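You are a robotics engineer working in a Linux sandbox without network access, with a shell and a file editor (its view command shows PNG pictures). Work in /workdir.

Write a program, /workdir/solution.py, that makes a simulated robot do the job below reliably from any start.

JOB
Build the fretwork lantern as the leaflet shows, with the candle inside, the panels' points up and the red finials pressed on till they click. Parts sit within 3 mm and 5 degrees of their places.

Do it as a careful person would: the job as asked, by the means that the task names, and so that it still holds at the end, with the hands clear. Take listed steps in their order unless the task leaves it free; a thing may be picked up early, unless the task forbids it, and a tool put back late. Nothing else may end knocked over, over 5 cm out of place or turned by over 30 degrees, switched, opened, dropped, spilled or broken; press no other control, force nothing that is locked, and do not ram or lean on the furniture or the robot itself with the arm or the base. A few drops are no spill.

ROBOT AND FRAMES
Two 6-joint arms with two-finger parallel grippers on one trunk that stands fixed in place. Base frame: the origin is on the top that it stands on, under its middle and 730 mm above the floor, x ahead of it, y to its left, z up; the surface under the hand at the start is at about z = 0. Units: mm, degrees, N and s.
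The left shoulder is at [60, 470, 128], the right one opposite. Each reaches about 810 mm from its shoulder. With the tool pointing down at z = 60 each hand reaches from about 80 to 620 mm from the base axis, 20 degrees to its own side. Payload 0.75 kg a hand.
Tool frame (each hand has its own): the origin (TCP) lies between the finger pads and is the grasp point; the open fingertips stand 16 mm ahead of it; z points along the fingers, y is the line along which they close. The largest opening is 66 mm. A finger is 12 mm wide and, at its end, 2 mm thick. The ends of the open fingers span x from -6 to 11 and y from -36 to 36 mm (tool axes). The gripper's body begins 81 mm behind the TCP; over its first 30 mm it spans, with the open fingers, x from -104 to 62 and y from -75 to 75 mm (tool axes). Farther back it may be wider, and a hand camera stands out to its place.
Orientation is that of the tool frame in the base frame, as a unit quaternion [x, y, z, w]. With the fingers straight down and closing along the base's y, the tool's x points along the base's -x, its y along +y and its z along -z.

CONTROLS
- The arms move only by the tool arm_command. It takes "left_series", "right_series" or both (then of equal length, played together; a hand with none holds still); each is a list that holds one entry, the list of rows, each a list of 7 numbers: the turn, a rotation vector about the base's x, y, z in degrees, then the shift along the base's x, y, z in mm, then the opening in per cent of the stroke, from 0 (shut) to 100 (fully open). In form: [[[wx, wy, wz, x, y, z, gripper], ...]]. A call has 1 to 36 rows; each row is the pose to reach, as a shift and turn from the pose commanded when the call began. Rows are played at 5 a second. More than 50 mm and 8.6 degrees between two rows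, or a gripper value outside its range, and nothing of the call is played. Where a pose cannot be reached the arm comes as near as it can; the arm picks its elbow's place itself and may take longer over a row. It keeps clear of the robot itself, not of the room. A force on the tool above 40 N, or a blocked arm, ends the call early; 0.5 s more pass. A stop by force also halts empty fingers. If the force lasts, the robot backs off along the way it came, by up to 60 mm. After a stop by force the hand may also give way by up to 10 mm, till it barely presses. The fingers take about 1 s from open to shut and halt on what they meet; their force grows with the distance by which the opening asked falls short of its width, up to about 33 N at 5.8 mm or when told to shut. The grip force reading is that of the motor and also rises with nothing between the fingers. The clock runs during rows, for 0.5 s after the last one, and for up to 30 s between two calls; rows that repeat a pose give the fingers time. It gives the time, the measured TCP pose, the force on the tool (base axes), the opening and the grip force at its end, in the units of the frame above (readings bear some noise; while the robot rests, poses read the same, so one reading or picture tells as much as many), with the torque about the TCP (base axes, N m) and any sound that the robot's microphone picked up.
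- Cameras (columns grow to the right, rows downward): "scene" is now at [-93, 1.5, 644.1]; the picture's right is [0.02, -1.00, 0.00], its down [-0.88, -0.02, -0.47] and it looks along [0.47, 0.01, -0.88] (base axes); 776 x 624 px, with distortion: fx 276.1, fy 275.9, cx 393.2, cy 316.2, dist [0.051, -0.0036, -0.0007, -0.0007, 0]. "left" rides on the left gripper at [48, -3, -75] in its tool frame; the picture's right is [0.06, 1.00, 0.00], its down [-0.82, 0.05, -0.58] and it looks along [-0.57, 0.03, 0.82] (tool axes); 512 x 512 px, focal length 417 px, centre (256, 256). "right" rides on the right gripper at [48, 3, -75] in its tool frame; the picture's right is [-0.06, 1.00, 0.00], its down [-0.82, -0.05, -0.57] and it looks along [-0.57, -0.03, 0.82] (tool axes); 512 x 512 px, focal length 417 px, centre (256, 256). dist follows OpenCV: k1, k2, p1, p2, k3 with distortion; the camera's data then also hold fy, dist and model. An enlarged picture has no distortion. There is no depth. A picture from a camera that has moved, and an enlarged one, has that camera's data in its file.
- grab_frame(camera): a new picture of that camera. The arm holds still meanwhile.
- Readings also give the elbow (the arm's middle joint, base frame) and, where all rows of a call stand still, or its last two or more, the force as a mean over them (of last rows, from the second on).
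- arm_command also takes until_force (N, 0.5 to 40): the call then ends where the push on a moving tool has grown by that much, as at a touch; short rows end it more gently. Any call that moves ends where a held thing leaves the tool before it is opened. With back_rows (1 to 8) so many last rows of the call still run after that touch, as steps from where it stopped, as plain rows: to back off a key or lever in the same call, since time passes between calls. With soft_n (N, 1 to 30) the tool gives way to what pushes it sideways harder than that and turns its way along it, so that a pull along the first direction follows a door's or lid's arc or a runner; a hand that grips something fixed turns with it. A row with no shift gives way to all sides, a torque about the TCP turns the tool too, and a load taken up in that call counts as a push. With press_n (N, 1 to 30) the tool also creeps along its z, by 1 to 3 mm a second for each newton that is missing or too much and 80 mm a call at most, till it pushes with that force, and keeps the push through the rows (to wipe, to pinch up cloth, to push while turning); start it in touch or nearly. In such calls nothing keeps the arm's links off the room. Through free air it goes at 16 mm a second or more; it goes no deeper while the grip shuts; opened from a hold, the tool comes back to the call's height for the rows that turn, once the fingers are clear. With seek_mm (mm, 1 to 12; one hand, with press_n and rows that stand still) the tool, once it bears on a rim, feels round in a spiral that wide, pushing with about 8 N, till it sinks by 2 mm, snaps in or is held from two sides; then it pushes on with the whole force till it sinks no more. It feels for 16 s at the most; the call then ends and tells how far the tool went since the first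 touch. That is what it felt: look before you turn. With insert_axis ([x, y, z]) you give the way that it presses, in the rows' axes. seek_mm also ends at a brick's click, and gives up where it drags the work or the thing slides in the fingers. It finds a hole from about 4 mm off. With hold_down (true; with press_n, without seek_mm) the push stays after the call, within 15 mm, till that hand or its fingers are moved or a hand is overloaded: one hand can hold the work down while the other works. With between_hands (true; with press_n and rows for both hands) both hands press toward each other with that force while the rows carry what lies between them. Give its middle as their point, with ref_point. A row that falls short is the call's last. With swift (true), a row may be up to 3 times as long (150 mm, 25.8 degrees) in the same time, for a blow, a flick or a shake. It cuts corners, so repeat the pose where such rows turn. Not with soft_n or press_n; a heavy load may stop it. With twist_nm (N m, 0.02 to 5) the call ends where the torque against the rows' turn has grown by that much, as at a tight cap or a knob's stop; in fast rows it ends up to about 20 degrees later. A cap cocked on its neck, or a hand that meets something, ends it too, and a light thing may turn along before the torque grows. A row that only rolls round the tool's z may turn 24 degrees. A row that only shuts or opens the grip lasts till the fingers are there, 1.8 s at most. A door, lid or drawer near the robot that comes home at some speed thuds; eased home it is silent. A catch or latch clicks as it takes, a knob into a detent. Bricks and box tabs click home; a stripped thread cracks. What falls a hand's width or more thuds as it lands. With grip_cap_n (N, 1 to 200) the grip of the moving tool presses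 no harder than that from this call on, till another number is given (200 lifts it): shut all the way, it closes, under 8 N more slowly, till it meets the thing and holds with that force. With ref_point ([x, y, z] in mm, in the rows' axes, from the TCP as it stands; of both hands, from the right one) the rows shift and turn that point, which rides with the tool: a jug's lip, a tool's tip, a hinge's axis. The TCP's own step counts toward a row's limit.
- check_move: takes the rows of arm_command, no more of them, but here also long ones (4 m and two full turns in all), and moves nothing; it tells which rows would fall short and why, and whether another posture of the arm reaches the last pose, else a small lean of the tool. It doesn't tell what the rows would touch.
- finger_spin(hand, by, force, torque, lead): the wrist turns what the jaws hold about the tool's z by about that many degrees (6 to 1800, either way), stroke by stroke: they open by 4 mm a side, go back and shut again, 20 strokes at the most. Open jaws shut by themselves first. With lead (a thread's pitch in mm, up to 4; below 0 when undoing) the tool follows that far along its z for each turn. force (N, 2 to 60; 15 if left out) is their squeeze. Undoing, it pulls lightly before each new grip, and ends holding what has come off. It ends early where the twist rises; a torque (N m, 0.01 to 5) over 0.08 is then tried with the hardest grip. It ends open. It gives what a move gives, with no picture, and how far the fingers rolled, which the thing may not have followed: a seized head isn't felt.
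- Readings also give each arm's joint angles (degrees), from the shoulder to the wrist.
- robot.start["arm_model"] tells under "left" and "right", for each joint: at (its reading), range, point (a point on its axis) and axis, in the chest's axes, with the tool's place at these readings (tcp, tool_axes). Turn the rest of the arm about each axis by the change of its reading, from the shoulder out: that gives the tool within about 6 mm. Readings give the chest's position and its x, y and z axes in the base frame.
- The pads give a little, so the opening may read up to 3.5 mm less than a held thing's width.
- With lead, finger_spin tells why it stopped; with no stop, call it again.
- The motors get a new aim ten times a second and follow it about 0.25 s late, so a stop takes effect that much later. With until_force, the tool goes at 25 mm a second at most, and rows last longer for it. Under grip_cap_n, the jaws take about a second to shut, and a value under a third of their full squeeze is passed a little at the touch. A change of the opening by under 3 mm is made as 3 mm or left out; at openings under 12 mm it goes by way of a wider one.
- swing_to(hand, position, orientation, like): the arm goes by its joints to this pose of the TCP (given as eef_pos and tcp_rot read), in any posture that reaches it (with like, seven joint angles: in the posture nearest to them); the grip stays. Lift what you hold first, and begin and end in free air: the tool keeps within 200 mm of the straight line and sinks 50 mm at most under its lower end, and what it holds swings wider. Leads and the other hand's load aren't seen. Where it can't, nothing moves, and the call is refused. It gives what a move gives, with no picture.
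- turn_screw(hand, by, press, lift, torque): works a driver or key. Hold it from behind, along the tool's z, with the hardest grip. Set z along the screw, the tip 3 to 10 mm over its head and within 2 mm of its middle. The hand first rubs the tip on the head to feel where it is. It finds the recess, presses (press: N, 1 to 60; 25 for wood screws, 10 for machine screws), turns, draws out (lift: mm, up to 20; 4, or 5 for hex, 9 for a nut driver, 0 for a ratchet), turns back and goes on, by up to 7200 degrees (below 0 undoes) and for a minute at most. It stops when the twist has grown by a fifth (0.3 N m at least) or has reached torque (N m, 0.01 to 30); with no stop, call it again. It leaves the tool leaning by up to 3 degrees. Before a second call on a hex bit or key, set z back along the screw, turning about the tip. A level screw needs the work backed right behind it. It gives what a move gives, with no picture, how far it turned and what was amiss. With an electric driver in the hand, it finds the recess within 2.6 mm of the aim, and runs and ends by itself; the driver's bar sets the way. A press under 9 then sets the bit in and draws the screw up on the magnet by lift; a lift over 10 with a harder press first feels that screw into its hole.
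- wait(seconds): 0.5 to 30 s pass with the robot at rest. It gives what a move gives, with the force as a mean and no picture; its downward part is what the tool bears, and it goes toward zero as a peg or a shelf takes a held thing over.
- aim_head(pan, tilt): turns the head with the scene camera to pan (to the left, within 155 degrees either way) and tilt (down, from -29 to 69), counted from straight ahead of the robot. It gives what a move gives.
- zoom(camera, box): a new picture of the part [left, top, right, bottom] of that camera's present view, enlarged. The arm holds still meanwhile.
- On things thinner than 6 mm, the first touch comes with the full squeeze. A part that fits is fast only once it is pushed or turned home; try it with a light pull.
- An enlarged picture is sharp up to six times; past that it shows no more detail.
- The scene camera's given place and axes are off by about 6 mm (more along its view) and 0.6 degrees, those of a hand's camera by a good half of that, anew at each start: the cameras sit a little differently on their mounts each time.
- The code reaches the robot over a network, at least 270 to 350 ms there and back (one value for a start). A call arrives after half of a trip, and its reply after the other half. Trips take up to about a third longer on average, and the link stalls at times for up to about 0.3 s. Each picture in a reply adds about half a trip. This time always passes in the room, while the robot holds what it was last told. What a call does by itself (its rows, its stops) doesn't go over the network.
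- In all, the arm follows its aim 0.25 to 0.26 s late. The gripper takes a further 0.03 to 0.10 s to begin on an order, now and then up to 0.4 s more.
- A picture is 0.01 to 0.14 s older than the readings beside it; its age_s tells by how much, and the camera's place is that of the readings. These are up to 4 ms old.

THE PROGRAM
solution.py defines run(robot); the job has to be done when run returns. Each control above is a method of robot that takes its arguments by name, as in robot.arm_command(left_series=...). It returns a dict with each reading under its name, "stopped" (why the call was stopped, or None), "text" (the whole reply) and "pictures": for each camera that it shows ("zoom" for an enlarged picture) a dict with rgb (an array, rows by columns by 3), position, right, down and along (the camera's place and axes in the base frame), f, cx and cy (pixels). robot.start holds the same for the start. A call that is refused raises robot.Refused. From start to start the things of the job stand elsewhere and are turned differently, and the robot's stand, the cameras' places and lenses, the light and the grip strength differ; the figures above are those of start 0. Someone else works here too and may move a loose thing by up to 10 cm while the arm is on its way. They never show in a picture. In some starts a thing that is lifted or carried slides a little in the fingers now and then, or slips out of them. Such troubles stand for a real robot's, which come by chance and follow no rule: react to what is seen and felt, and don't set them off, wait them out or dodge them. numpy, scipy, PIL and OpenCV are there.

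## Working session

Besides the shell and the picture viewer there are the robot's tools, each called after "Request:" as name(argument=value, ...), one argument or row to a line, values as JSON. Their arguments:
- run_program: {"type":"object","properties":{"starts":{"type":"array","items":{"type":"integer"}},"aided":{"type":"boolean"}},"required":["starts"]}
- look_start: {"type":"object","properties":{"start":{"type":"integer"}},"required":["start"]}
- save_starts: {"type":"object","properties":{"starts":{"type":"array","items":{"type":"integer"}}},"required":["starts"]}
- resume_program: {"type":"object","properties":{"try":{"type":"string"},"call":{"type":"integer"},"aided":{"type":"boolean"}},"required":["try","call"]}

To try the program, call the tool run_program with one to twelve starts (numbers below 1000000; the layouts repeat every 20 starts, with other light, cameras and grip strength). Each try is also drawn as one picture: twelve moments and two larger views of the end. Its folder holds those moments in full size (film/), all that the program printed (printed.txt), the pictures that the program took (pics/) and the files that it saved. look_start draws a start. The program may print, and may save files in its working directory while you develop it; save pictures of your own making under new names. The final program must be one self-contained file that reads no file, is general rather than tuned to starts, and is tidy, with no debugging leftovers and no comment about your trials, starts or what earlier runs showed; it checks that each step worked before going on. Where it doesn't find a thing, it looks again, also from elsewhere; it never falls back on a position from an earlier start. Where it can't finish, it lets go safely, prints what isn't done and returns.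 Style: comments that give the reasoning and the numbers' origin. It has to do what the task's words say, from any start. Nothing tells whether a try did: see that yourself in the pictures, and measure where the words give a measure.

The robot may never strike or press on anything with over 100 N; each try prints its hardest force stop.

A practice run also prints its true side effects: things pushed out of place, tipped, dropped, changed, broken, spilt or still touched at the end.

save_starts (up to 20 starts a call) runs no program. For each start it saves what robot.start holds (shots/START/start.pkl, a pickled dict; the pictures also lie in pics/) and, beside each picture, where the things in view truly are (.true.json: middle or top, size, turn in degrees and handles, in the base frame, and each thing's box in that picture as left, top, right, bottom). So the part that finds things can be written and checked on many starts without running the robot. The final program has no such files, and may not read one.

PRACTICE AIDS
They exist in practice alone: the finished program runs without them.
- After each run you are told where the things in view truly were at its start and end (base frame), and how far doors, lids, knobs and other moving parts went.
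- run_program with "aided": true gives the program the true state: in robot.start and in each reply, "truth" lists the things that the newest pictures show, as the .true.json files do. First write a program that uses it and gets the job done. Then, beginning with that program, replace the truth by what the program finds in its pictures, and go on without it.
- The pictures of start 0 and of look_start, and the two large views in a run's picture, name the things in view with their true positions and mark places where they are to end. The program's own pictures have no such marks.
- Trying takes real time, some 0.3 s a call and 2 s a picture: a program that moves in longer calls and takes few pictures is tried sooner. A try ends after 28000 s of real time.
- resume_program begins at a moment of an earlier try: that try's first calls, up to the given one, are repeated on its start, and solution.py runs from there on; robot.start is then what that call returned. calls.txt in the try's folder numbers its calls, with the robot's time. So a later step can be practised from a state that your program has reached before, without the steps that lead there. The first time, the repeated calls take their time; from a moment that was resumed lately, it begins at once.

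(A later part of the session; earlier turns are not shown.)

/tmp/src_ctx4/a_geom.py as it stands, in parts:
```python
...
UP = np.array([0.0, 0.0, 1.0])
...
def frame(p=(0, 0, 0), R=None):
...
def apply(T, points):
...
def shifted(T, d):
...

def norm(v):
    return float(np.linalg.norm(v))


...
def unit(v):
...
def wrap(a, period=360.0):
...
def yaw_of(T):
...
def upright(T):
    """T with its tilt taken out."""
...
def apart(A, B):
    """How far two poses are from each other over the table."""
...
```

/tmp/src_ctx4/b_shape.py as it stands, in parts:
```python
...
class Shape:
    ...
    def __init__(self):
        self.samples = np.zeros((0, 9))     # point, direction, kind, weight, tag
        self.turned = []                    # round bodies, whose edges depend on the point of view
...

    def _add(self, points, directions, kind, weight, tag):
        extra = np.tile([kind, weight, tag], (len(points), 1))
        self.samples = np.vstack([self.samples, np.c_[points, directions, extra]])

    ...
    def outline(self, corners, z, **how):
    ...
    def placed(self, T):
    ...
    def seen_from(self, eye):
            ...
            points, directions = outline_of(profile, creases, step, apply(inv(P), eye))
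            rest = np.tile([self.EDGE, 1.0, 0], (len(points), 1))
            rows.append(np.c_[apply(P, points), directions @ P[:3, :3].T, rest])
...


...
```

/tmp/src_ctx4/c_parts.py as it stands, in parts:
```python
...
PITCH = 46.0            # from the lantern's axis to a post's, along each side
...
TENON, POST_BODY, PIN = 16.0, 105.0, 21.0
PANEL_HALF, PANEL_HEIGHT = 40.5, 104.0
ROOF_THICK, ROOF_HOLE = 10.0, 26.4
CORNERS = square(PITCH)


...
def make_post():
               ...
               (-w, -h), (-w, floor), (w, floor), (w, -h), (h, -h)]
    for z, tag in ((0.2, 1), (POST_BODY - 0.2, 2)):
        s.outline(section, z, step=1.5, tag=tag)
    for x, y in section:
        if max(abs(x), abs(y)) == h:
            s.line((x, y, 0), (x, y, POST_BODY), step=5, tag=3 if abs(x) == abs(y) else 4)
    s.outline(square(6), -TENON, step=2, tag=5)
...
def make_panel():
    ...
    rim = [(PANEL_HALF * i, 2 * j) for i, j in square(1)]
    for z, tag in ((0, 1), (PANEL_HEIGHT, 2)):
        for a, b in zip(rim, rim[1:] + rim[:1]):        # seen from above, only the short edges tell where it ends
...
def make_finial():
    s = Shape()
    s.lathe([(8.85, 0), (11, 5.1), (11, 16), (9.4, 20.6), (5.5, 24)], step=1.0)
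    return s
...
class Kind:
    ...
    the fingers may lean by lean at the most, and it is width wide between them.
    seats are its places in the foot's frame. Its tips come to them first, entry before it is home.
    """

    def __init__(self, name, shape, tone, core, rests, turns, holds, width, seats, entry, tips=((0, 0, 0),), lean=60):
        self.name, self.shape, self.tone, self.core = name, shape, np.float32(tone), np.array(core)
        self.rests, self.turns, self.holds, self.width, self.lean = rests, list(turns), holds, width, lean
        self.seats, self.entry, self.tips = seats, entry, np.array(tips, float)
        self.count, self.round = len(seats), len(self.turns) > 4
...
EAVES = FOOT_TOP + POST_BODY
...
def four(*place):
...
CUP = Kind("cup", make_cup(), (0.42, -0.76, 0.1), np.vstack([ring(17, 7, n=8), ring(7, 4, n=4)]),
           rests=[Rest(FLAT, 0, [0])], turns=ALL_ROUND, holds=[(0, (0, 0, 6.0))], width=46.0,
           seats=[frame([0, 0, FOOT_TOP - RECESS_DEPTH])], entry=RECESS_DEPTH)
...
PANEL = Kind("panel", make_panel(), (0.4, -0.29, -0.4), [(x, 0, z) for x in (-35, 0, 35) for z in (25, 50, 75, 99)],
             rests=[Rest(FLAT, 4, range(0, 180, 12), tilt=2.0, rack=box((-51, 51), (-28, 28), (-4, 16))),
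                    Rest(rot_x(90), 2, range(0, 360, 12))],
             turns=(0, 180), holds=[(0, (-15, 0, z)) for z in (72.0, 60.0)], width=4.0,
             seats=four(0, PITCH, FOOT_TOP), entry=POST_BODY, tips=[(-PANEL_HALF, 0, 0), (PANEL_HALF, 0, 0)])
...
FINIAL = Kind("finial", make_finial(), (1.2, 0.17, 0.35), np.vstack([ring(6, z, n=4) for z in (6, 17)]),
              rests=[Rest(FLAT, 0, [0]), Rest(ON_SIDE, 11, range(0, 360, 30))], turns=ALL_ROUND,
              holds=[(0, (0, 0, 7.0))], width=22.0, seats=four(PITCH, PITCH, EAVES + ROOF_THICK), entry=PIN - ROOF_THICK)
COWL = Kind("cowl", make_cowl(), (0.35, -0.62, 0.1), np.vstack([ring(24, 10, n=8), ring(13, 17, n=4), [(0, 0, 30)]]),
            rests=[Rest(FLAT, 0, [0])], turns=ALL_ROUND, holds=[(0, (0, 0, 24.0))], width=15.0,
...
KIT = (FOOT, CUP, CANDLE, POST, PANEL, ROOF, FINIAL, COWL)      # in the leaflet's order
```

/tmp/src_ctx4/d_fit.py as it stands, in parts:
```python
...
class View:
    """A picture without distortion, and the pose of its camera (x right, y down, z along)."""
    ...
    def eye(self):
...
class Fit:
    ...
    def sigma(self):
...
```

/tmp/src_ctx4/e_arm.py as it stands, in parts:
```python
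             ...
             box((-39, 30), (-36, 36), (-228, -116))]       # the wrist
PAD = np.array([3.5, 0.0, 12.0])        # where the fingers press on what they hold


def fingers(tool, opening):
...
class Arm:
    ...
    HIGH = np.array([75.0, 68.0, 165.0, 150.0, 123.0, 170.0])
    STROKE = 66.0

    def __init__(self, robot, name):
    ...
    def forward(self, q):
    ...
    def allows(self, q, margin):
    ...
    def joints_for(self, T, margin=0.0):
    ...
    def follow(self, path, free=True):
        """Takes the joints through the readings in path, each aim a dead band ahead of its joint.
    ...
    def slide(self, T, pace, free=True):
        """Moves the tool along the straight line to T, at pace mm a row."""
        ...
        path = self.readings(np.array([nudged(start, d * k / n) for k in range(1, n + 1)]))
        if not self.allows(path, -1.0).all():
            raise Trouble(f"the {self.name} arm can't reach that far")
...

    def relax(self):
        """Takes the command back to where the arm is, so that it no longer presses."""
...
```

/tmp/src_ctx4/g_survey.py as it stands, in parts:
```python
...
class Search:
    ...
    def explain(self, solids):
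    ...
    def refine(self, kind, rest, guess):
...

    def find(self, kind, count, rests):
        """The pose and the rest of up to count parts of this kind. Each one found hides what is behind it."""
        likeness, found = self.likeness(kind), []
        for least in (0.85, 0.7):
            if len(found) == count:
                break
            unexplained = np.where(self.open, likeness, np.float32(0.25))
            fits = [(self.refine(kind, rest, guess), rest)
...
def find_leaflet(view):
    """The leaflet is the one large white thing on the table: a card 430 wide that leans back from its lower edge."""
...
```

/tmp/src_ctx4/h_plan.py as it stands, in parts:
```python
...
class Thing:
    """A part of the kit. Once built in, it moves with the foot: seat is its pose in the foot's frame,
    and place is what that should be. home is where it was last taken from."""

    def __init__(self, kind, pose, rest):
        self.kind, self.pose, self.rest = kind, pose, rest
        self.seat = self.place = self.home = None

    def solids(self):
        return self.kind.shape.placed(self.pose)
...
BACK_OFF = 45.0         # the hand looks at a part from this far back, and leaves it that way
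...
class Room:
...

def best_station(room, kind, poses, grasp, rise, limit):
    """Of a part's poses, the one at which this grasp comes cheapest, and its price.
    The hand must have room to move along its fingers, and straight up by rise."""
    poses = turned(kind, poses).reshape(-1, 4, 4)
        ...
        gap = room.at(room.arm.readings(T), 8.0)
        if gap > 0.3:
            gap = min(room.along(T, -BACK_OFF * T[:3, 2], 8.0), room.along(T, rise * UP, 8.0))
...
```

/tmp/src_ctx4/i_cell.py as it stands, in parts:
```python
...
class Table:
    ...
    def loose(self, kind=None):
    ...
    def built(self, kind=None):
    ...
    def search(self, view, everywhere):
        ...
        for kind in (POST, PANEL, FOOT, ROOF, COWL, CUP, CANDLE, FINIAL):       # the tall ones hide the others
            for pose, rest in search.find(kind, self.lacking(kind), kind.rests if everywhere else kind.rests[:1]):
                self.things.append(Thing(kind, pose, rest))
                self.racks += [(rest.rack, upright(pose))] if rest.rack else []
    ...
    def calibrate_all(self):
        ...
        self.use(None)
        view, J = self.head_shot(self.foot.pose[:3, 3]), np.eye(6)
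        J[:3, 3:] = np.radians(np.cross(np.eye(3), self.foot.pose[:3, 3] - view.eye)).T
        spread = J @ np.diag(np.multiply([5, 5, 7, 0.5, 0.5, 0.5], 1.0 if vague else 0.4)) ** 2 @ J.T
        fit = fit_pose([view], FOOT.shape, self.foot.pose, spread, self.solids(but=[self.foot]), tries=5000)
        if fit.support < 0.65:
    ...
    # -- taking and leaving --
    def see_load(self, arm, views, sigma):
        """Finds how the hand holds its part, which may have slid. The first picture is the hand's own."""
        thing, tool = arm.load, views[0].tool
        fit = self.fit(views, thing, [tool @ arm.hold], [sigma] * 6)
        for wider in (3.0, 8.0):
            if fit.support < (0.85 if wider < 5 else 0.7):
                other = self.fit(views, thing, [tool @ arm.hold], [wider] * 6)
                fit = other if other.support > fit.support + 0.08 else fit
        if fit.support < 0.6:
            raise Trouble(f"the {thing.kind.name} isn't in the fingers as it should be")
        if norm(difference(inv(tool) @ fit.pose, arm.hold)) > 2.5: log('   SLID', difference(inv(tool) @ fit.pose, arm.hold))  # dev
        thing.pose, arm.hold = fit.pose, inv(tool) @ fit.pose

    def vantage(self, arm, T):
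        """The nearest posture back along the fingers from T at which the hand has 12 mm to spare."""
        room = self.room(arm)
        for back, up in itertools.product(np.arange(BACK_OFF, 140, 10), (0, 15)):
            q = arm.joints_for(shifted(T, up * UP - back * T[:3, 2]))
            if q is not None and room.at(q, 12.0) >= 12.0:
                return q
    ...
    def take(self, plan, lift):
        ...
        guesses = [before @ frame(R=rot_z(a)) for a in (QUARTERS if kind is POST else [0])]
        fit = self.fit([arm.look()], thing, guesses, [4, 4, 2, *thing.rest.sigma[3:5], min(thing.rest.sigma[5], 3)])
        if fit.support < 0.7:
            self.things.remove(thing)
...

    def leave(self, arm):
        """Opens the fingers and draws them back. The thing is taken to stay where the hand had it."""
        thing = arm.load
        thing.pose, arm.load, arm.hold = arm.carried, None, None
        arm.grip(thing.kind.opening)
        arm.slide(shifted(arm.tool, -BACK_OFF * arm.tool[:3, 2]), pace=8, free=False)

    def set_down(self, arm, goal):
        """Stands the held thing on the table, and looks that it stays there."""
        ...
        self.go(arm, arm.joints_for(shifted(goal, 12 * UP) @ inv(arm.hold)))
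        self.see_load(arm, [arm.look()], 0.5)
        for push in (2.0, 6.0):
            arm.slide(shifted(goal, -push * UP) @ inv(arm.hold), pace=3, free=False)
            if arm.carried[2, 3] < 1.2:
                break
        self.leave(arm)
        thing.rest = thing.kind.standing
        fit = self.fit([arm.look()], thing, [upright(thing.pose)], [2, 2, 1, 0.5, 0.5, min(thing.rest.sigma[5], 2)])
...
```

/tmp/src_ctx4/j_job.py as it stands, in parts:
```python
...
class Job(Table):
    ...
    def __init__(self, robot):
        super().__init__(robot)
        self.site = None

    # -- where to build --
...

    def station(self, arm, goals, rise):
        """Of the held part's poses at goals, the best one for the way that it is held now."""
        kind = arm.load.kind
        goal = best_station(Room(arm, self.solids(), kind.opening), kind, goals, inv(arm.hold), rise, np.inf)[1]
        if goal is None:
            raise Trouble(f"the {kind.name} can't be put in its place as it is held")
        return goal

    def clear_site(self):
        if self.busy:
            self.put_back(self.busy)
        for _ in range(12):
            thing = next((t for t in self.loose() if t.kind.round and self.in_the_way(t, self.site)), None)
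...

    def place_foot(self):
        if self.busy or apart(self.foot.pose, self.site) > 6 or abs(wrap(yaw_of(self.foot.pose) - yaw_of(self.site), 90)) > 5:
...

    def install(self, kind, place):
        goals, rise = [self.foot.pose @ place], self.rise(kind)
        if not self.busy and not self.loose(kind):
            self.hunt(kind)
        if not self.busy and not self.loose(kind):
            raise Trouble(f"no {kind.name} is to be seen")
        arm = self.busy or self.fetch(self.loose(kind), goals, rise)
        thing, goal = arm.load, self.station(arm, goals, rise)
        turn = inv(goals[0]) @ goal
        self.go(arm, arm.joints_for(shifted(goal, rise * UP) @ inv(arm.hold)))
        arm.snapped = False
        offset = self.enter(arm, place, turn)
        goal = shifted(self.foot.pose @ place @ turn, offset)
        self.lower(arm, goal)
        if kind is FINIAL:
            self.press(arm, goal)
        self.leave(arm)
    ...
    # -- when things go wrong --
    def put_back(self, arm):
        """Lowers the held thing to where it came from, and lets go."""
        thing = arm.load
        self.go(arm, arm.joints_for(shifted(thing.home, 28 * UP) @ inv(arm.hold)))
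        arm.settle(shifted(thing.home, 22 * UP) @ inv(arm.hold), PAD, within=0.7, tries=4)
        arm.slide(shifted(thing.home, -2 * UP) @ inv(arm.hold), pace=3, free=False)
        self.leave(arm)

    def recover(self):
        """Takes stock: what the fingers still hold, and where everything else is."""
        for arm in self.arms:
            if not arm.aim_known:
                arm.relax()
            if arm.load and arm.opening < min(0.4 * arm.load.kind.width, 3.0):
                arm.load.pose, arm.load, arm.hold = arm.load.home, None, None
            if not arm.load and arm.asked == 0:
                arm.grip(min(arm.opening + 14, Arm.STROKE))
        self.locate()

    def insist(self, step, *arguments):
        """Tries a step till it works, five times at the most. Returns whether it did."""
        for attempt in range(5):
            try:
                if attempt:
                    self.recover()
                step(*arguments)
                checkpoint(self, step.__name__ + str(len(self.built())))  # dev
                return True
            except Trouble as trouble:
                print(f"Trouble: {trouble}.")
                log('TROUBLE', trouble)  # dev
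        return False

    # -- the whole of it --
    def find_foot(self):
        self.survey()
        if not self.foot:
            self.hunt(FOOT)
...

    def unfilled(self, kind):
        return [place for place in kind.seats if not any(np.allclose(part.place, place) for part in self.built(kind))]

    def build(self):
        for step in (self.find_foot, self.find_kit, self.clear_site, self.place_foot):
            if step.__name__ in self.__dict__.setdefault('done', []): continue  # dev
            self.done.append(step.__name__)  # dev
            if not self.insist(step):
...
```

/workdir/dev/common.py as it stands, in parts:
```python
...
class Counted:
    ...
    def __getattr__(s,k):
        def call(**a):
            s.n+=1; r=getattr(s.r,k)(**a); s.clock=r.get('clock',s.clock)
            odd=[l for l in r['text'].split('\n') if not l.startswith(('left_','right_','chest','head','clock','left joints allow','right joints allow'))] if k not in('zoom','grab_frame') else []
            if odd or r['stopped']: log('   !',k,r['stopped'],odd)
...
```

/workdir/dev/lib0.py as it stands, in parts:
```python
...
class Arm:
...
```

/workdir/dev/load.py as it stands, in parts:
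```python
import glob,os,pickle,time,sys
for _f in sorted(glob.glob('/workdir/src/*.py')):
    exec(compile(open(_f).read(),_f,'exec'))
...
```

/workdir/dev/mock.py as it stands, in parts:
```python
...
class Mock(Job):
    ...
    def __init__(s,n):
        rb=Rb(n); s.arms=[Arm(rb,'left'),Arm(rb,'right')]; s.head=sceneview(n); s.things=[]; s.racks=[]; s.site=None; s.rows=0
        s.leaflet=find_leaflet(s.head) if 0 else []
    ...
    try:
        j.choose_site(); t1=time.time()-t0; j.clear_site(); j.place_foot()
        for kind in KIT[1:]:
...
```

```bash
cd /workdir && python3 - <<'EOF'
import re
def sub(f,a,b,n=1):
    p='/workdir/src/'+f; s=open(p).read()
    assert s.count(a)>=1,(f,a)
    assert n is None or s.count(a)==n,(f,a,s.count(a))
    open(p,'w').write(s.replace(a,b))
# ---- tags out
p='/workdir/src/c_parts.py'; s=open(p).read()
s=s.replace('''    for z, tag in ((0.2, 1), (POST_BODY - 0.2, 2)):
        s.outline(section, z, step=1.5, tag=tag)''','''    for z in (0.2, POST_BODY - 0.2):
        s.outline(section, z, step=1.5)''')
s=s.replace(", tag=3 if abs(x) == abs(y) else 4","").replace("for z, tag in ((0, 1), (PANEL_HEIGHT, 2)):","for z in (0, PANEL_HEIGHT):")
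s=re.sub(r", tag=\w+","",s)
s=s.replace("holds=[(0, (0, 0, 6.0))], width=46.0","holds=[(0, (0, 0, 6.5))], width=46.0")
open(p,'w').write(s)
sub('b_shape.py','np.zeros((0, 9))     # point, direction, kind, weight, tag','np.zeros((0, 8))     # point, direction, kind, weight')
sub('b_shape.py',', weight, tag)',', weight)',None)
sub('b_shape.py','[kind, weight, tag]','[kind, weight]')
sub('b_shape.py',', tag=0','',None)
sub('b_shape.py','[self.EDGE, 1.0, 0]','[self.EDGE, 1.0]')
# ---- geometry
sub('a_geom.py','''def norm(v):''','''def spread_about(pivot, T, sigma):
    """The covariance of the pose T, if it may shift along and turn about the axes of pivot by sigma."""
    J = np.eye(6)
    J[:3, 3:] = np.radians(np.cross(np.eye(3), T[:3, 3] - pivot[:3, 3])).T
    root = J @ np.kron(np.eye(2), pivot[:3, :3]) * sigma
    return root @ root.T


def norm(v):''')
# ---- arm
sub('e_arm.py','''    STROKE = 66.0
''','''    STIFFNESS = np.array([1.0, 3.3, 2.3, 0.3, 0.65, 0.2])       # N m a degree, from the readings under load
    STROKE = 66.0
''')
sub('e_arm.py','''    def relax(self):''','''    def bear(self, q, point, force):
        """Presses straight down with a point of the tool that touches something at the readings q.
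        Each joint is aimed beyond by what it gives under that force; a plain aim below would make the tool skid."""
        heights = [apply(self.forward(q + 0.01 * step), point)[2] for step in np.vstack([np.zeros(6), np.eye(6)])]
        levers = np.degrees((np.array(heights[1:]) - heights[0]) / 0.01) / 1000       # m
        self.follow(np.linspace(self.aim + self.droop, q - force * levers / self.STIFFNESS, 5)[1:], free=False)

    def draw_back(self, far):
        """Draws the tool back along its fingers, or as nearly so as the joints allow."""
        T = self.tool
        for way in (-T[:3, 2], unit(UP - T[:3, 2]), UP):
            if self.joints_for(shifted(T, far * way)) is not None:
                return self.slide(shifted(T, far * way), pace=8, free=False)

    def relax(self):''')
sub('e_arm.py','''PAD = np.array([3.5, 0.0, 12.0])        # where the fingers press on what they hold
''','''PAD = np.array([3.5, 0.0, 12.0])        # where the fingers press on what they hold
TIP = np.array([3.5, 0.0, 16.3])        # the middle of the shut fingers' end
''')
sub('e_arm.py','''        if not self.allows(path, -1.0).all():''','''        if not self.allows(path, -1.5).all():''')
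# ---- survey
sub('g_survey.py','''    def find(self, kind, count, rests):
        """The pose and the rest of up to count parts of this kind. Each one found hides what is behind it."""
        likeness, found = self.likeness(kind), []
        for least in (0.85, 0.7):
            if len(found) == count:
                break
''','''    def along_rack(self, racked, count):
        """Up to count more panels in the slots, about 52 mm apart, beside those at the poses racked.
        A panel that the camera sees edge-on shows too little colour to be proposed."""
        rest, found = PANEL.rests[0], []
        while len(found) < count:
            known = racked + [pose for pose, _ in found]
            slots = [upright(T) @ frame([0, step, rest.pose[2, 3] - T[2, 3]]) for T in known for step in (-52, 52)]
            fits = [self.refine(PANEL, rest, T) for T in slots if all(apart(T, other) > 25 for other in known)]
            fit = max(fits, key=lambda fit: fit.merit, default=None)
            if fit is None or fit.support < 0.75:
                break
            found.append((fit.pose, rest))
            self.explain(PANEL.shape.placed(fit.pose))
        return found

    def find(self, kind, count, rests, racked=()):
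        """The pose and the rest of up to count parts of this kind. Each one found hides what is behind it."""
        likeness, found = self.likeness(kind), []
        for least in (0.85, 0.7):
            if kind is PANEL:
                found += self.along_rack([*racked, *(pose for pose, rest in found if rest.rack)], count - len(found))
            if len(found) == count:
                break
''')
sub('i_cell.py','''            for pose, rest in search.find(kind, self.lacking(kind), kind.rests if everywhere else kind.rests[:1]):
''','''            rests = kind.rests if everywhere else kind.rests[:1]
            racked = [thing.pose for thing in self.loose(kind) if thing.rest.rack and thing not in held]
            for pose, rest in search.find(kind, self.lacking(kind), rests, racked):
''')
EOF
cat dev/load.py; cat > dev/t_ov.py <<'EOF'
exec(open('/workdir/dev/load.py').read())
import glob
def log(*a): pass
def brief(T): return ''
class T0(Table):
    def __init__(s): s.arms=[]; s.things=[]; s.racks=[]; s.leaflet=[]; s.foot=None
for f in sys.argv[1:]:
    d=pickle.load(open(f,'rb')); d['rgb']=cv2.imdecode(d['rgb'],1); v=View(d)
    t=T0(); t.leaflet=find_leaflet(v); t0=time.time(); t.search(v,False)
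    print(f[5:],'%.0fs'%(time.time()-t0),{k.name:t.lacking(k) for k in KIT if t.lacking(k)},*['(%.0f %.0f %.0f)'%(*p.pose[:2,3],wrap(yaw_of(p.pose),180)) for p in sorted(t.loose(PANEL),key=lambda p:p.pose[1,3])],flush=True)
EOF
ls runs/028*/ov*.pkl | wc -l; A=$(for d in runs/027_* runs/028_*; do ls -tr $d/ov*.pkl | head -1; done); python3 dev/t_ov.py $(echo $A | cut -d' ' -f1-7) > /tmp/o1 & python3 dev/t_ov.py $(echo $A | cut -d' ' -f8-) runs/028_start11/ov89.pkl > /tmp/o2; wait; cat /tmp/o1 /tmp/o2
```

```text
import glob,os,pickle,time,sys
for _f in sorted(glob.glob('/workdir/src/*.py')):
    exec(compile(open(_f).read(),_f,'exec'))
np.set_printoptions(precision=2,suppress=True,linewidth=200)
def draw(view,items,scale=2,others=()):
    im=cv2.resize(view.rgb,None,fx=scale,fy=scale,interpolation=cv2.INTER_CUBIC)
    for k,(shape,T) in enumerate(items):
        oth=list(others)+[s for j,(sh,P) in enumerate(items) if j!=k for s in sh.placed(P)]
        m=Matches(view,shape,T,oth,np.eye(6)*1e-3)
        if not m.count: continue
        hit=((np.abs(m.offset)<2*np.hypot(.55,.1*m.scale)[:,None])&(m.strength>.25)).any(axis=1)
        for u,h in zip(m.uv,hit):
            cv2.circle(im,tuple(int(v) for v in np.round(((u+.5)*scale-.5)*16)),int(16*max(1,scale*.6)),(0,255,255) if h else (255,0,255),-1,cv2.LINE_AA,4)
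    return im
def save(name,ims,cols=3):
    if not isinstance(ims,list): ims=[ims]
    h=max(i.shape[0] for i in ims); w=max(i.shape[1] for i in ims); cols=min(cols,len(ims))
    W=np.zeros((h*((len(ims)+cols-1)//cols),w*cols,3),np.uint8)
    for k,i in enumerate(ims): W[k//cols*h:k//cols*h+i.shape[0],k%cols*w:k%cols*w+i.shape[1]]=i
    cv2.imwrite(name,W[...,::-1])
def resid(view,shape,T,others=()):
    """mean residual (mm, outward +) by tag"""
    m=Matches(view,shape,T,others,np.eye(6)*.15)
    out={}
    k=np.argmax(m.strength*np.exp(-.5*(m.offset/m.scale[:,None]/.8)**2),axis=1)
    o=m.offset[np.arange(m.count),k]/m.scale; s=m.strength[np.arange(m.count),k]
    for t in np.unique(m.rows[:,8]):
        sel=(m.rows[:,8]==t)&(s>.3)&(np.abs(o)<1.5)
        if sel.sum()>2: out[int(t)]=round(float(np.median(o[sel])),2)
    return out
import json
def picture(path):
    d=json.load(open(path[:-4]+'.json')); d['rgb']=cv2.imread(path)[...,::-1].copy(); return d
class Rb:
    def __init__(s,start): s.start=pickle.load(open(f'/workdir/shots/{start}/start.pkl','rb'))
def handview(arm,path):
    v=View(picture(path)); v.q=arm.backward(v.pose@inv(arm.mount)); v.pose=arm.camera_at(v.q); v.tool=arm.tool_at(v.q); return v
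def measure(views,make,p0,T,sig=(6,6,6,2,2,4),others=(),cam=(.3,.3,.3,.1,.1,.1),psig=1.0,its=6,win=1.0,verbose=True):
    """fit the parameters of make(**p) and one pose; each view may be a little off"""
    p=dict(p0); keys=list(p)
    T=fit_pose(views,make(**p),T,list(sig),others,tries=3000).pose
    D=np.zeros((len(views),6)); n=len(keys); N=n+6+6*len(views)
    for it in range(its):
        sh=make(**p); shs=[make(**{**p,k:p[k]+1e-3}) for k in keys]
        H=np.zeros((N,N)); g=np.zeros(N); rs=[]
        for i,v in enumerate(views):
            P=nudged(T,D[i]); m=Matches(v,sh,P,others,np.eye(6)*.3)
            if not m.count: continue
            eye=apply(inv(P),v.eye); rows=sh.seen_from(eye)
            idx=np.argmin(((m.rows[:,None,:6]-rows[None,:,:6])**2).sum(2),axis=1)
            Jp=np.zeros((m.count,n))
            for k,s2 in enumerate(shs):
                r2=s2.seen_from(eye)
                if len(r2)==len(rows): Jp[:,k]=((v.project(apply(P,r2[idx,:3]))-m.uv)*m.normal).sum(1)/1e-3
            wd=np.hypot(.6,m.scale*max(.15,win*.6**it))
            a=m.strength*np.exp(-.5*(m.offset/wd[:,None])**2); k=a.argmax(1); o=m.offset[np.arange(m.count),k]; w=(a.max(1)/(a.max(1)+.2))/wd**2/3
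            J=np.zeros((m.count,N)); J[:,:n]=Jp; J[:,n:n+6]=m.jacobian; J[:,n+6+6*i:n+12+6*i]=m.jacobian
            H+=J.T@(J*w[:,None]); g+=J.T@(w*o); rs.append(np.mean(a.max(1)>.15))
        pr=np.r_[np.full(n,psig**-2),np.full(6,1e-2),np.tile(np.array(cam)**-2.,len(views))]
        x0=np.r_[[p[k]-p0[k] for k in keys],np.zeros(6),D.ravel()]
        C=np.linalg.inv(H+np.diag(pr)); x=C@(g-pr*x0)
        for k,key in enumerate(keys): p[key]+=x[k]
        T=nudged(T,x[n:n+6]); D+=x[n+6:].reshape(-1,6)
    if verbose:
        print(' '.join(f'{k}={p[k]:.2f}({np.sqrt(C[i,i]):.2f})' for i,k in enumerate(keys))); print('  pose',T[:3,3],round(yaw_of(T),2),round(tilt_of(T),2),'support',np.round(rs,2))
    return p,T,[nudged(T,d) for d in D]
def truths(s):
    d=json.load(open(f'/workdir/shots/{s%20}/pics/000_scene.true.json')); return d if isinstance(d,list) else d['things']
def true_pose(t):
    return frame([t['centre'][0],t['centre'][1],t['foot_top_z'][0]+(TENON if 'post' in t['name'] else 0)],rot_z(t['yaw']))
def sceneview(s):
    p=dict(Rb(s).start['pictures']['scene'])
    K=np.array([[p['f'],0,p['cx']-.5],[0,p['fy'],p['cy']-.5],[0,0,1]]); K2=K.copy(); K2[1,1]=p['f']
    p['rgb']=cv2.undistort(p['rgb'],K,np.array(p['dist'],float),None,K2); return View(p)
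def ov(path):
    d=pickle.load(open(path,'rb')); d['rgb']=cv2.imdecode(d['rgb'],1); return View(d)
57
027_start1/ov13.pkl 6s {'finial': 1} (397 163 0) (397 212 0) (389 257 1) (399 310 1)
027_start3/ov13.pkl 7s {} (308 169 -0) (308 219 -0) (307 268 0) (310 320 -0)
027_start4/ov13.pkl 7s {} (297 181 0) (294 230 0) (296 282 0) (300 337 -1)
028_start10/ov13.pkl 8s {'cup': 1} (313 173 0) (311 222 0) (311 273 0) (314 326 -0)
028_start11/ov13.pkl 8s {} (411 63 -0) (411 113 -0) (412 164 -0) (413 216 -1)
028_start12/ov13.pkl 6s {} (310 163 -0) (312 214 -0) (307 261 0) (310 312 -0)
028_start13/ov13.pkl 6s {} (401 174 0) (402 224 0) (399 272 0) (402 323 0)
028_start2/ov13.pkl 9s {} (297 166 0) (297 215 1) (295 263 1) (298 314 1)
028_start5/ov13.pkl 7s {} (349 126 0) (348 176 1) (347 225 1) (349 275 1)
028_start6/ov13.pkl 7s {} (302 176 -0) (303 227 -0) (304 279 -1) (305 330 -1)
028_start7/ov13.pkl 6s {} (300 171 1) (299 220 1) (298 269 1) (300 321 1)
028_start8/ov13.pkl 6s {} (396 161 -1) (395 210 -1) (396 260 -1) (399 311 -1)
028_start9/ov13.pkl 6s {} (406 181 -0) (406 233 -0) (403 282 -0) (405 335 -0)
028_start11/ov89.pkl 8s {} (409 63 -0) (408 113 -0) (405 162 -0) (413 216 -1)
```

```bash
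cd /workdir && cat > dev/ed.py <<'EOF'
import re
def sub(f,a,b,n=1):
    p='/workdir/src/'+f; s=open(p).read()
    assert s.count(a)>=1,(f,a)
    assert n is None or s.count(a)==n,(f,a,s.count(a))
    open(p,'w').write(s.replace(a,b))
def swap(f,name,text):
    """replace the def called name (with its body) by text"""
    p='/workdir/src/'+f; L=open(p).read().split('\n')
    i=[k for k,l in enumerate(L) if re.match(r'\s*def %s\('%name,l)]; assert len(i)==1,(name,i); i=i[0]
    ind=len(L[i])-len(L[i].lstrip()); j=i+1
    while j<len(L) and (not L[j].strip() or len(L[j])-len(L[j].lstrip())>ind): j+=1
    while not L[j-1].strip(): j-=1
    if not text.strip():
        while j<len(L) and not L[j].strip(): j+=1
    open(p,'w').write('\n'.join(L[:i]+(text.strip('\n').split('\n') if text.strip() else [])+L[j:]))
EOF
python3 - <<'EOF'
import sys; sys.path.insert(0,'/workdir/dev')
from ed import *
sub('c_parts.py','''    seats are its places in the foot's frame. Its tips come to them first, entry before it is home.
''','''    seats are its places in the foot's frame. Its tips come to them first, entry before it is home,
    and it stands proud of them till it is pressed on.
''')
sub('c_parts.py','''    def __init__(self, name, shape, tone, core, rests, turns, holds, width, seats, entry, tips=((0, 0, 0),), lean=60):''','''    def __init__(self, name, shape, tone, core, rests, turns, holds, width, seats, entry,
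                 tips=((0, 0, 0),), lean=60, proud=0.0):''')
sub('c_parts.py','''self.seats, self.entry, self.tips = seats, entry, np.array(tips, float)''','''self.seats, self.entry, self.tips, self.proud = seats, entry, np.array(tips, float), proud''')
sub('c_parts.py','''seats=four(PITCH, PITCH, EAVES + ROOF_THICK), entry=PIN - ROOF_THICK)''','''seats=four(PITCH, PITCH, EAVES + ROOF_THICK),
              entry=PIN - ROOF_THICK, proud=1.8)''')
sub('c_parts.py','(5.5, 24)], step','(5.5, FINIAL_HEIGHT)], step')
sub('c_parts.py','''ROOF_THICK, ROOF_HOLE = 10.0, 26.4
''','''ROOF_THICK, ROOF_HOLE = 10.0, 26.4
FINIAL_HEIGHT = 24.0
''')
sub('h_plan.py','''        self.seat = self.place = self.home = None
''','''        self.seat = self.place = self.home = None
        self.done = False
''')
sub('h_plan.py','''home is where it was last taken from."""''','''home is where it was last taken from.
    It is done once it has been seen in its place, or has clicked there."""''')
sub('h_plan.py','def best_station(room, kind, poses, grasp, rise, limit):','def best_station(room, kind, poses, grasp, rise, limit=np.inf, least=0.3):')
sub('h_plan.py','if gap > 0.3','if gap > least',None)
sub('h_plan.py','''    The hand must have room to move along its fingers, and straight up by rise."""''','''    The hand must have a gap of least as it moves along its fingers, and straight up by rise."""''')

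swap('i_cell.py','fit','''
    def fit(self, views, thing, guesses, sigma, tries=700):
        """The best fit of a thing from any of these guesses, with everything else hiding it."""
        others = self.solids(but=[thing])
        others += [s for arm in self.arms if arm.load not in (None, thing) for s in arm.load.solids()]
        fits = [fit_pose(views, thing.kind.shape, guess, sigma, others, tries) for guess in guesses]
        return max(fits, key=lambda fit: fit.merit)
''')
sub('i_cell.py','''        view, J = self.head_shot(self.foot.pose[:3, 3]), np.eye(6)
        J[:3, 3:] = np.radians(np.cross(np.eye(3), self.foot.pose[:3, 3] - view.eye)).T
        spread = J @ np.diag(np.multiply([5, 5, 7, 0.5, 0.5, 0.5], 1.0 if vague else 0.4)) ** 2 @ J.T
''','''        view = self.head_shot(self.foot.pose[:3, 3])
        spread = spread_about(frame(view.eye), self.foot.pose, [5, 5, 7, 0.5, 0.5, 0.5]) * (1.0 if vague else 0.16)
''')
swap('i_cell.py','see_load','''
    def see_load(self, arm, views, sigma):
        """Finds how the hand holds its part. The first picture is the hand's own.
        A part may slide down by 10 mm and swing between the pads, but it can hardly move across them."""
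        thing, tool = arm.load, views[0].tool
        guess, pad = tool @ arm.hold, tool @ frame(PAD)
        fit = self.fit(views, thing, [guess], spread_about(pad, guess, [sigma] * 6))
        for scale, enough in ((1.0, 0.92), (2.5, 0.7)):
            if fit.support < enough:
                spread = spread_about(pad, guess, scale * np.array([2.5, 0.6, 2.5, 1.2, 2.5, 0.8]))
                other = self.fit(views, thing, [shifted(guess, -down * UP) for down in (0, 5, 10)], spread, 2500)
                fit = other if other.merit > fit.merit + 0.15 * fit.count else fit
        if fit.support < 0.65 and len(views) > 1:       # the cameras disagree: go by the nearer one
            return self.see_load(arm, views[:1], sigma)
        if fit.support < 0.6:
            raise Trouble(f"the {thing.kind.name} isn't in the fingers as it should be")
        if norm(difference(fit.pose @ inv(guess) @ pad, pad)[:3]) > 2.5: log('   SLID', round(fit.support, 2), difference(fit.pose @ inv(guess) @ pad, pad))  # dev
        thing.pose, arm.hold = fit.pose, inv(tool) @ fit.pose
''')
sub('i_cell.py','''        fit = self.fit([arm.look()], thing, guesses, [4, 4, 2, *thing.rest.sigma[3:5], min(thing.rest.sigma[5], 3)])
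''','''        sigma = [4, 4, 2, *thing.rest.sigma[3:5], min(thing.rest.sigma[5], 3)]
        fit = self.fit([arm.look()], thing, guesses, sigma, 2500)
''')
swap('i_cell.py','leave','''
    def leave(self, arm):
        """Opens the fingers and draws them back. The thing is taken to stay where the hand had it."""
        thing = arm.load
        thing.pose, arm.load, arm.hold = arm.carried, None, None
        arm.grip(thing.kind.opening)
        arm.draw_back(BACK_OFF)
''')
sub('i_cell.py','''        self.see_load(arm, [arm.look()], 0.5)
        for push in (2.0, 6.0):
            arm.slide(shifted(goal, -push * UP) @ inv(arm.hold), pace=3, free=False)
            if arm.carried[2, 3] < 1.2:
                break
        self.leave(arm)
''','''        for push in (2.0, 5.0, 8.0):
            self.see_load(arm, [arm.look()], 0.5)
            arm.slide(shifted(goal, -push * UP) @ inv(arm.hold), pace=3, free=False)
            if arm.carried[2, 3] < 1.5 + push / 4:
                break
        else:
            raise Trouble(f"something lies where the {thing.kind.name} was to go")
        self.leave(arm)
''')

swap('j_job.py','station','''
    def station(self, arm, goals, rise):
        """Of the held part's poses at goals, the best one for the way that it is held now.
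        It does no harm if a fingertip touches down a little before the part does."""
        kind = arm.load.kind
        goal = best_station(Room(arm, self.solids(), kind.opening), kind, goals, inv(arm.hold), rise, least=-2.0)[1]
        if goal is None:
            raise Trouble(f"the {kind.name} can't be put in its place as it is held")
        return goal
''')
sub('j_job.py','''        if self.busy:
            self.put_back(self.busy)
        for _ in range(12):''','''        for _ in range(12):''')
swap('j_job.py','place_foot','''
    def on_site(self, within):
        """Whether the foot is within so many millimetres, and as many degrees, of its site."""
        turn = wrap(yaw_of(self.foot.pose) - yaw_of(self.site), 90)
        return apart(self.foot.pose, self.site) < within and abs(turn) < within

    def place_foot(self):
        """Clears the site and brings the foot there; and again if someone moves the foot while it is bare."""
        if self.built() or self.placed and self.on_site(20):
            return
        if self.busy and self.busy.load is not self.foot:
            self.put_back(self.busy)
        if not self.busy:
            self.clear_site()
        if self.busy or not self.on_site(6):
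            arm = self.busy or self.fetch([self.foot], [self.site], 12)
            self.set_down(arm, self.station(arm, [self.site], 12))
        self.calibrate_all()
        self.placed = True
''')
sub('j_job.py','        self.site = None\n','        self.site, self.placed = None, False\n')
swap('j_job.py','lower','''
    def lower(self, arm, place, goal):
        """Lowers the part to the goal in stages, each checked, and leans on it with 5 to 10 N if it sticks.
        The soft arm presses with about 0.7 N for each millimetre by which its aim lies beyond."""
        thing, kind = arm.load, arm.load.kind
        for stage in np.r_[np.arange(arm.carried[2, 3] - goal[2, 3] - 14, 10, -28), 0]:
            near = stage + (4.0 if stage else 2.0 + kind.proud)
            for push in (0.0 if stage else 3.0, 8.0, 14.0):
                arm.slide(shifted(goal, (stage - push) * UP) @ inv(arm.hold), pace=3, free=False)
                log('   lower', round(stage), push, difference(arm.carried, goal), arm.reply[arm.name + '_wrist_force'])  # dev
                if arm.carried[2, 3] - goal[2, 3] < near:
                    break
                self.see_load(arm, self.watch(arm, kind, place), 0.5)       # it may only have slid in the fingers
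                log('   looked', round(thing.pose[2, 3] - place[2, 3], 1))  # dev
                if thing.pose[2, 3] - place[2, 3] < near:
                    break
            else:
                raise Trouble(f"the {kind.name} sticks on its way in")
''')
swap('j_job.py','press','''
    def bring(self, kind, place):
        """Fetches a part, lowers it into its place and lets go of it."""
        goals, rise = [self.foot.pose @ place], self.rise(kind)
        if not self.busy and not self.loose(kind):
            self.hunt(kind)
        if not self.busy and not self.loose(kind):
            raise Trouble(f"no {kind.name} is to be seen")
        arm = self.busy or self.fetch(self.loose(kind), goals, rise)
        thing, goal = arm.load, self.station(arm, goals, rise)
        turn = inv(goals[0]) @ goal
        self.go(arm, arm.joints_for(shifted(goal, rise * UP) @ inv(arm.hold)))
        arm.snapped = False
        offset = self.enter(arm, place, turn)
        self.lower(arm, place, shifted(self.foot.pose @ place @ turn, offset))
        thing.place = thing.seat = place
        thing.done = kind is FINIAL and arm.snapped
        self.leave(arm)
        return thing

    def sits(self, thing):
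        """Looks whether a part sits in its place: in the hand's and the head's picture together,
        or else in either alone, since the two may disagree by a millimetre."""
        kind, place = thing.kind, thing.place
        views = self.watch(min(self.arms, key=lambda arm: apart(arm.tool, self.foot.pose)), kind, place)
        middle, sigma = kind.core.mean(axis=0), [1.0, 1.0, 1.0, 0.7, 0.7, 0.1 if kind.round else 1.0]
        for some, enough in ((views, 0.8), (views[1:], 0.7), (views[:1], 0.7)):
            fit = self.fit(some, thing, [shifted(self.foot.pose @ place, kind.proud * UP)], sigma)
            seat = inv(self.foot.pose) @ fit.pose
            log('   left at', round(fit.support, 2), fit.count, difference(seat, place), len(some))  # dev
            if (fit.support > enough and fit.count > 25 and tilt_of(seat) < 4
                    and norm(apply(seat, middle) - apply(place, middle)) < 3.0 + kind.proud):
                thing.pose, thing.seat = fit.pose, seat
                return True
        return False

    def press_on(self, finial):
        """Presses a finial on with the end of the shut fingers, since it would slide in their grip.
        It clicks at 10 to 20 N."""
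        ways = []
        for arm, lean in itertools.product(self.ready, (0, 10, -10, 20, -20, 30, -30)):
            R, point = pointing(0, lean), TIP + (5.5 * np.sign(lean), 0, 0)         # the end's lowest point
            touch = frame(FINIAL_HEIGHT * UP - R @ point, R)
            room = Room(arm, self.solids(but=[finial]), 0.0)
            price, pose = best_station(room, FINIAL, [upright(finial.pose)], touch, 15)
            if pose is not None:
                ways.append((price + (lean / 10) ** 2 + apart(arm.tool, pose) / 200, arm, point, pose @ touch))
        if not ways:
            raise Trouble("neither arm can press on the finial")
        _, arm, point, T = min(ways, key=lambda way: way[0])
        self.use(arm)
        self.go(arm, arm.joints_for(shifted(T, 15 * UP)), opening=0.0)
        arm.snapped = False
        arm.slide(shifted(T, 5 * UP), pace=4)
        arm.settle(shifted(T, 5 * UP), point, within=1.0, tries=3)
        arm.slide(T, pace=2, free=False)
        for force in range(9, 37, 3):
            arm.bear(arm.readings(T), point, force)
            log('   press', arm.name, force, apply(arm.tool, point) - apply(T, point), difference(arm.tool, T)[3:], arm.reply[arm.name + '_wrist_force'])  # dev
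            if arm.snapped or arm.reply[arm.name + "_wrist_force"][2] > 27:      # the robot stops at 40 N
                break
        finial.done = arm.snapped
        arm.bear(arm.readings(T), point, 0)
        arm.draw_back(20)
        if not finial.done:
            raise Trouble("the finial didn't click")
''')
swap('j_job.py','install','''
    def install(self, kind, place):
        """Fills a place; tried again, it goes on from where it got to."""
        self.place_foot()
        thing = next((part for part in self.built(kind) if np.allclose(part.place, place)), None)
        thing = thing or self.bring(kind, place)
        if not thing.done and not self.sits(thing):
            self.use(None)          # the hand may have been in the head's way
            if not self.sits(thing):
                thing.pose = self.fit([self.head_shot(thing.pose[:3, 3])], thing, [thing.pose], [2, 2, 5, 3, 3, 2], 2500).pose
                thing.seat = thing.place = None
                raise Trouble(f"the {kind.name} doesn't sit in its place")
        if kind is FINIAL and not thing.done:
            self.press_on(thing)
        thing.done = True
''')
swap('j_job.py','confirm','')
swap('j_job.py','put_back','''
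    def put_back(self, arm):
        """Lowers the held thing to where it came from, into its rack if it had one, and lets go."""
        thing = arm.load
        above = shifted(thing.home, 24 * UP) @ inv(arm.hold)
        self.go(arm, arm.joints_for(shifted(above, 6 * UP)))
        for _ in range(5):
            arm.settle(above, apply(arm.hold, thing.kind.tips.mean(axis=0)), within=0.7, tries=3)
            arm.slide(shifted(above, -27 * UP), pace=3, free=False)
            if arm.carried[2, 3] - thing.home[2, 3] < 10:
                break
        self.leave(arm)
''')
swap('j_job.py','recover','''
    def recover(self):
        """Takes stock: what the fingers still hold, and where everything else is."""
        for arm in self.arms:
            arm.relax()
            if arm.load and arm.opening < min(0.4 * arm.load.kind.width, 3.0):
                self.put(arm.load, upright(shifted(arm.carried, -arm.carried[2, 3] * UP)))
                arm.load = arm.hold = None
            if not arm.load and arm.asked == 0:
                arm.grip(min(arm.opening + 14, Arm.STROKE))
                arm.draw_back(BACK_OFF)
        self.locate()
''')
swap('j_job.py','insist','''
    def insist(self, step, *arguments):
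        """Tries a step till it works, seven times at the most. Returns whether it did.
        A part that has failed twice in one grasp is put back, to be taken anew."""
        for attempt in range(7):
            try:
                if attempt:
                    self.recover()
                if self.busy and attempt % 2 == 0:
                    self.put_back(self.busy)
                step(*arguments)
                checkpoint(self, step.__name__ + str(len(self.built())))  # dev
                return True
            except Trouble as trouble:
                print(f"Trouble: {trouble}.")
                log('TROUBLE', trouble)  # dev
        return False
''')
swap('j_job.py','unfilled','''
    def unfilled(self, kind):
        filled = [part.place for part in self.built(kind) if part.done]
        return [place for place in kind.seats if not any(np.allclose(place, other) for other in filled)]
''')
sub('j_job.py','(self.find_foot, self.find_kit, self.clear_site, self.place_foot)','(self.find_foot, self.find_kit, self.place_foot)')
sub('j_job.py',"'done', []","'steps', []"); sub('j_job.py',"self.done.append","self.steps.append")
EOF
sed -i "s/'left joints allow','right joints allow'))/'left joints allow','right joints allow','stops so far'))/" dev/common.py
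sed -i 's/j.clear_site(); j.place_foot()/j.place_foot()/; s/s.site=None;/s.site=None; s.placed=False;/' dev/mock.py
python3 dev/build.py dev/common.py dev/t_run.py; python3 -m pyflakes solution.py 2>/dev/null | head; python3 dev/mock.py 19 5 & python3 dev/mock.py 0 11; wait
```

```text
2080 lines
19 site [250, 15, 0, 30] 14.8 foot [52, 224, 0, -52] 4/18s FAIL neither arm can bring the panel to its place 
     fin+R:5.3/0 fin+R:5.5/10 fooL:1.5/20 cupR:2.9/10 canL:0.8/0 posL:0.4/10 posL:0.1/0 posL:0.0/0 posL:0.4/10
0 site [250, 30, 0, 60] 6.9 foot [220, 24, 0, 168] 4/19s  
     fin+L:5.3/0 fooR:0.0/0 cupR:2.7/0 canR:1.1/10 posL:0.3/10 posL:0.1/0 posL:0.1/0 posL:0.4/10 panL:0.9/10 panL:0.2/10 panL:0.5/10 panL:0.9/10 rooR:2.3/0 finR:0.7/0 finL:0.7/0 finL:0.7/0 cowR:2.1/30
5 site [295, 0, 0, 60] 13.3 foot [108, 209, 0, 134] 3/20s  
     fin+R:5.5/10 fin+R:5.4/0 fooL:1.1/20 cupR:2.6/0 canR:0.8/0 posL:0.2/10 posL:0.0/0 posL:0.1/0 posL:1.2/20 panL:0.9/10 panL:0.5/10 panL:2.5/20 panL:6.5/30 rooR:2.2/0 finR:1.6/20 finR:1.7/20 finR:0.7/0 cowR:0.7/10
11 site [145, 195, 0, 75] 11.7 foot [419, -57, 0, -92] 2/20s  
     fooL:1.3/20 cupL:2.9/10 canL:5.8/45 posL:0.3/10 posL:1.7/20 posL:0.1/0 posL:0.1/0 panL:4.7/30 panL:1.4/20 panL:0.3/10 panL:0.3/10 roo*R:11.2/0 rooL:2.8/10 finL:1.7/20 fin*R:6.8/0 finL:1.9/20 finR:3.4/30 cowR:6.4/51
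```

```bash
cd /workdir; ls; wc -l src/* solution.py; cat dev/t_run.py; ls runs | tail -5; df -h . | tail -1
```

```text
dev
pics
runs
shots
solution.py
src
start0
   116 src/a_geom.py
   148 src/b_shape.py
   178 src/c_parts.py
   177 src/d_fit.py
   255 src/e_arm.py
    87 src/f_calib.py
   152 src/g_survey.py
   190 src/h_plan.py
   291 src/i_cell.py
   409 src/j_job.py
  2079 solution.py
  4082 total
def run(robot):
    job=begin(robot,Job)
    try: job.build()
    finally:
        job.finish(); log('END cpu',time.process_time())
028_start6
028_start7
028_start8
028_start9
029_start6
/dev/vda        252G  5.6G   76G   7% /
```

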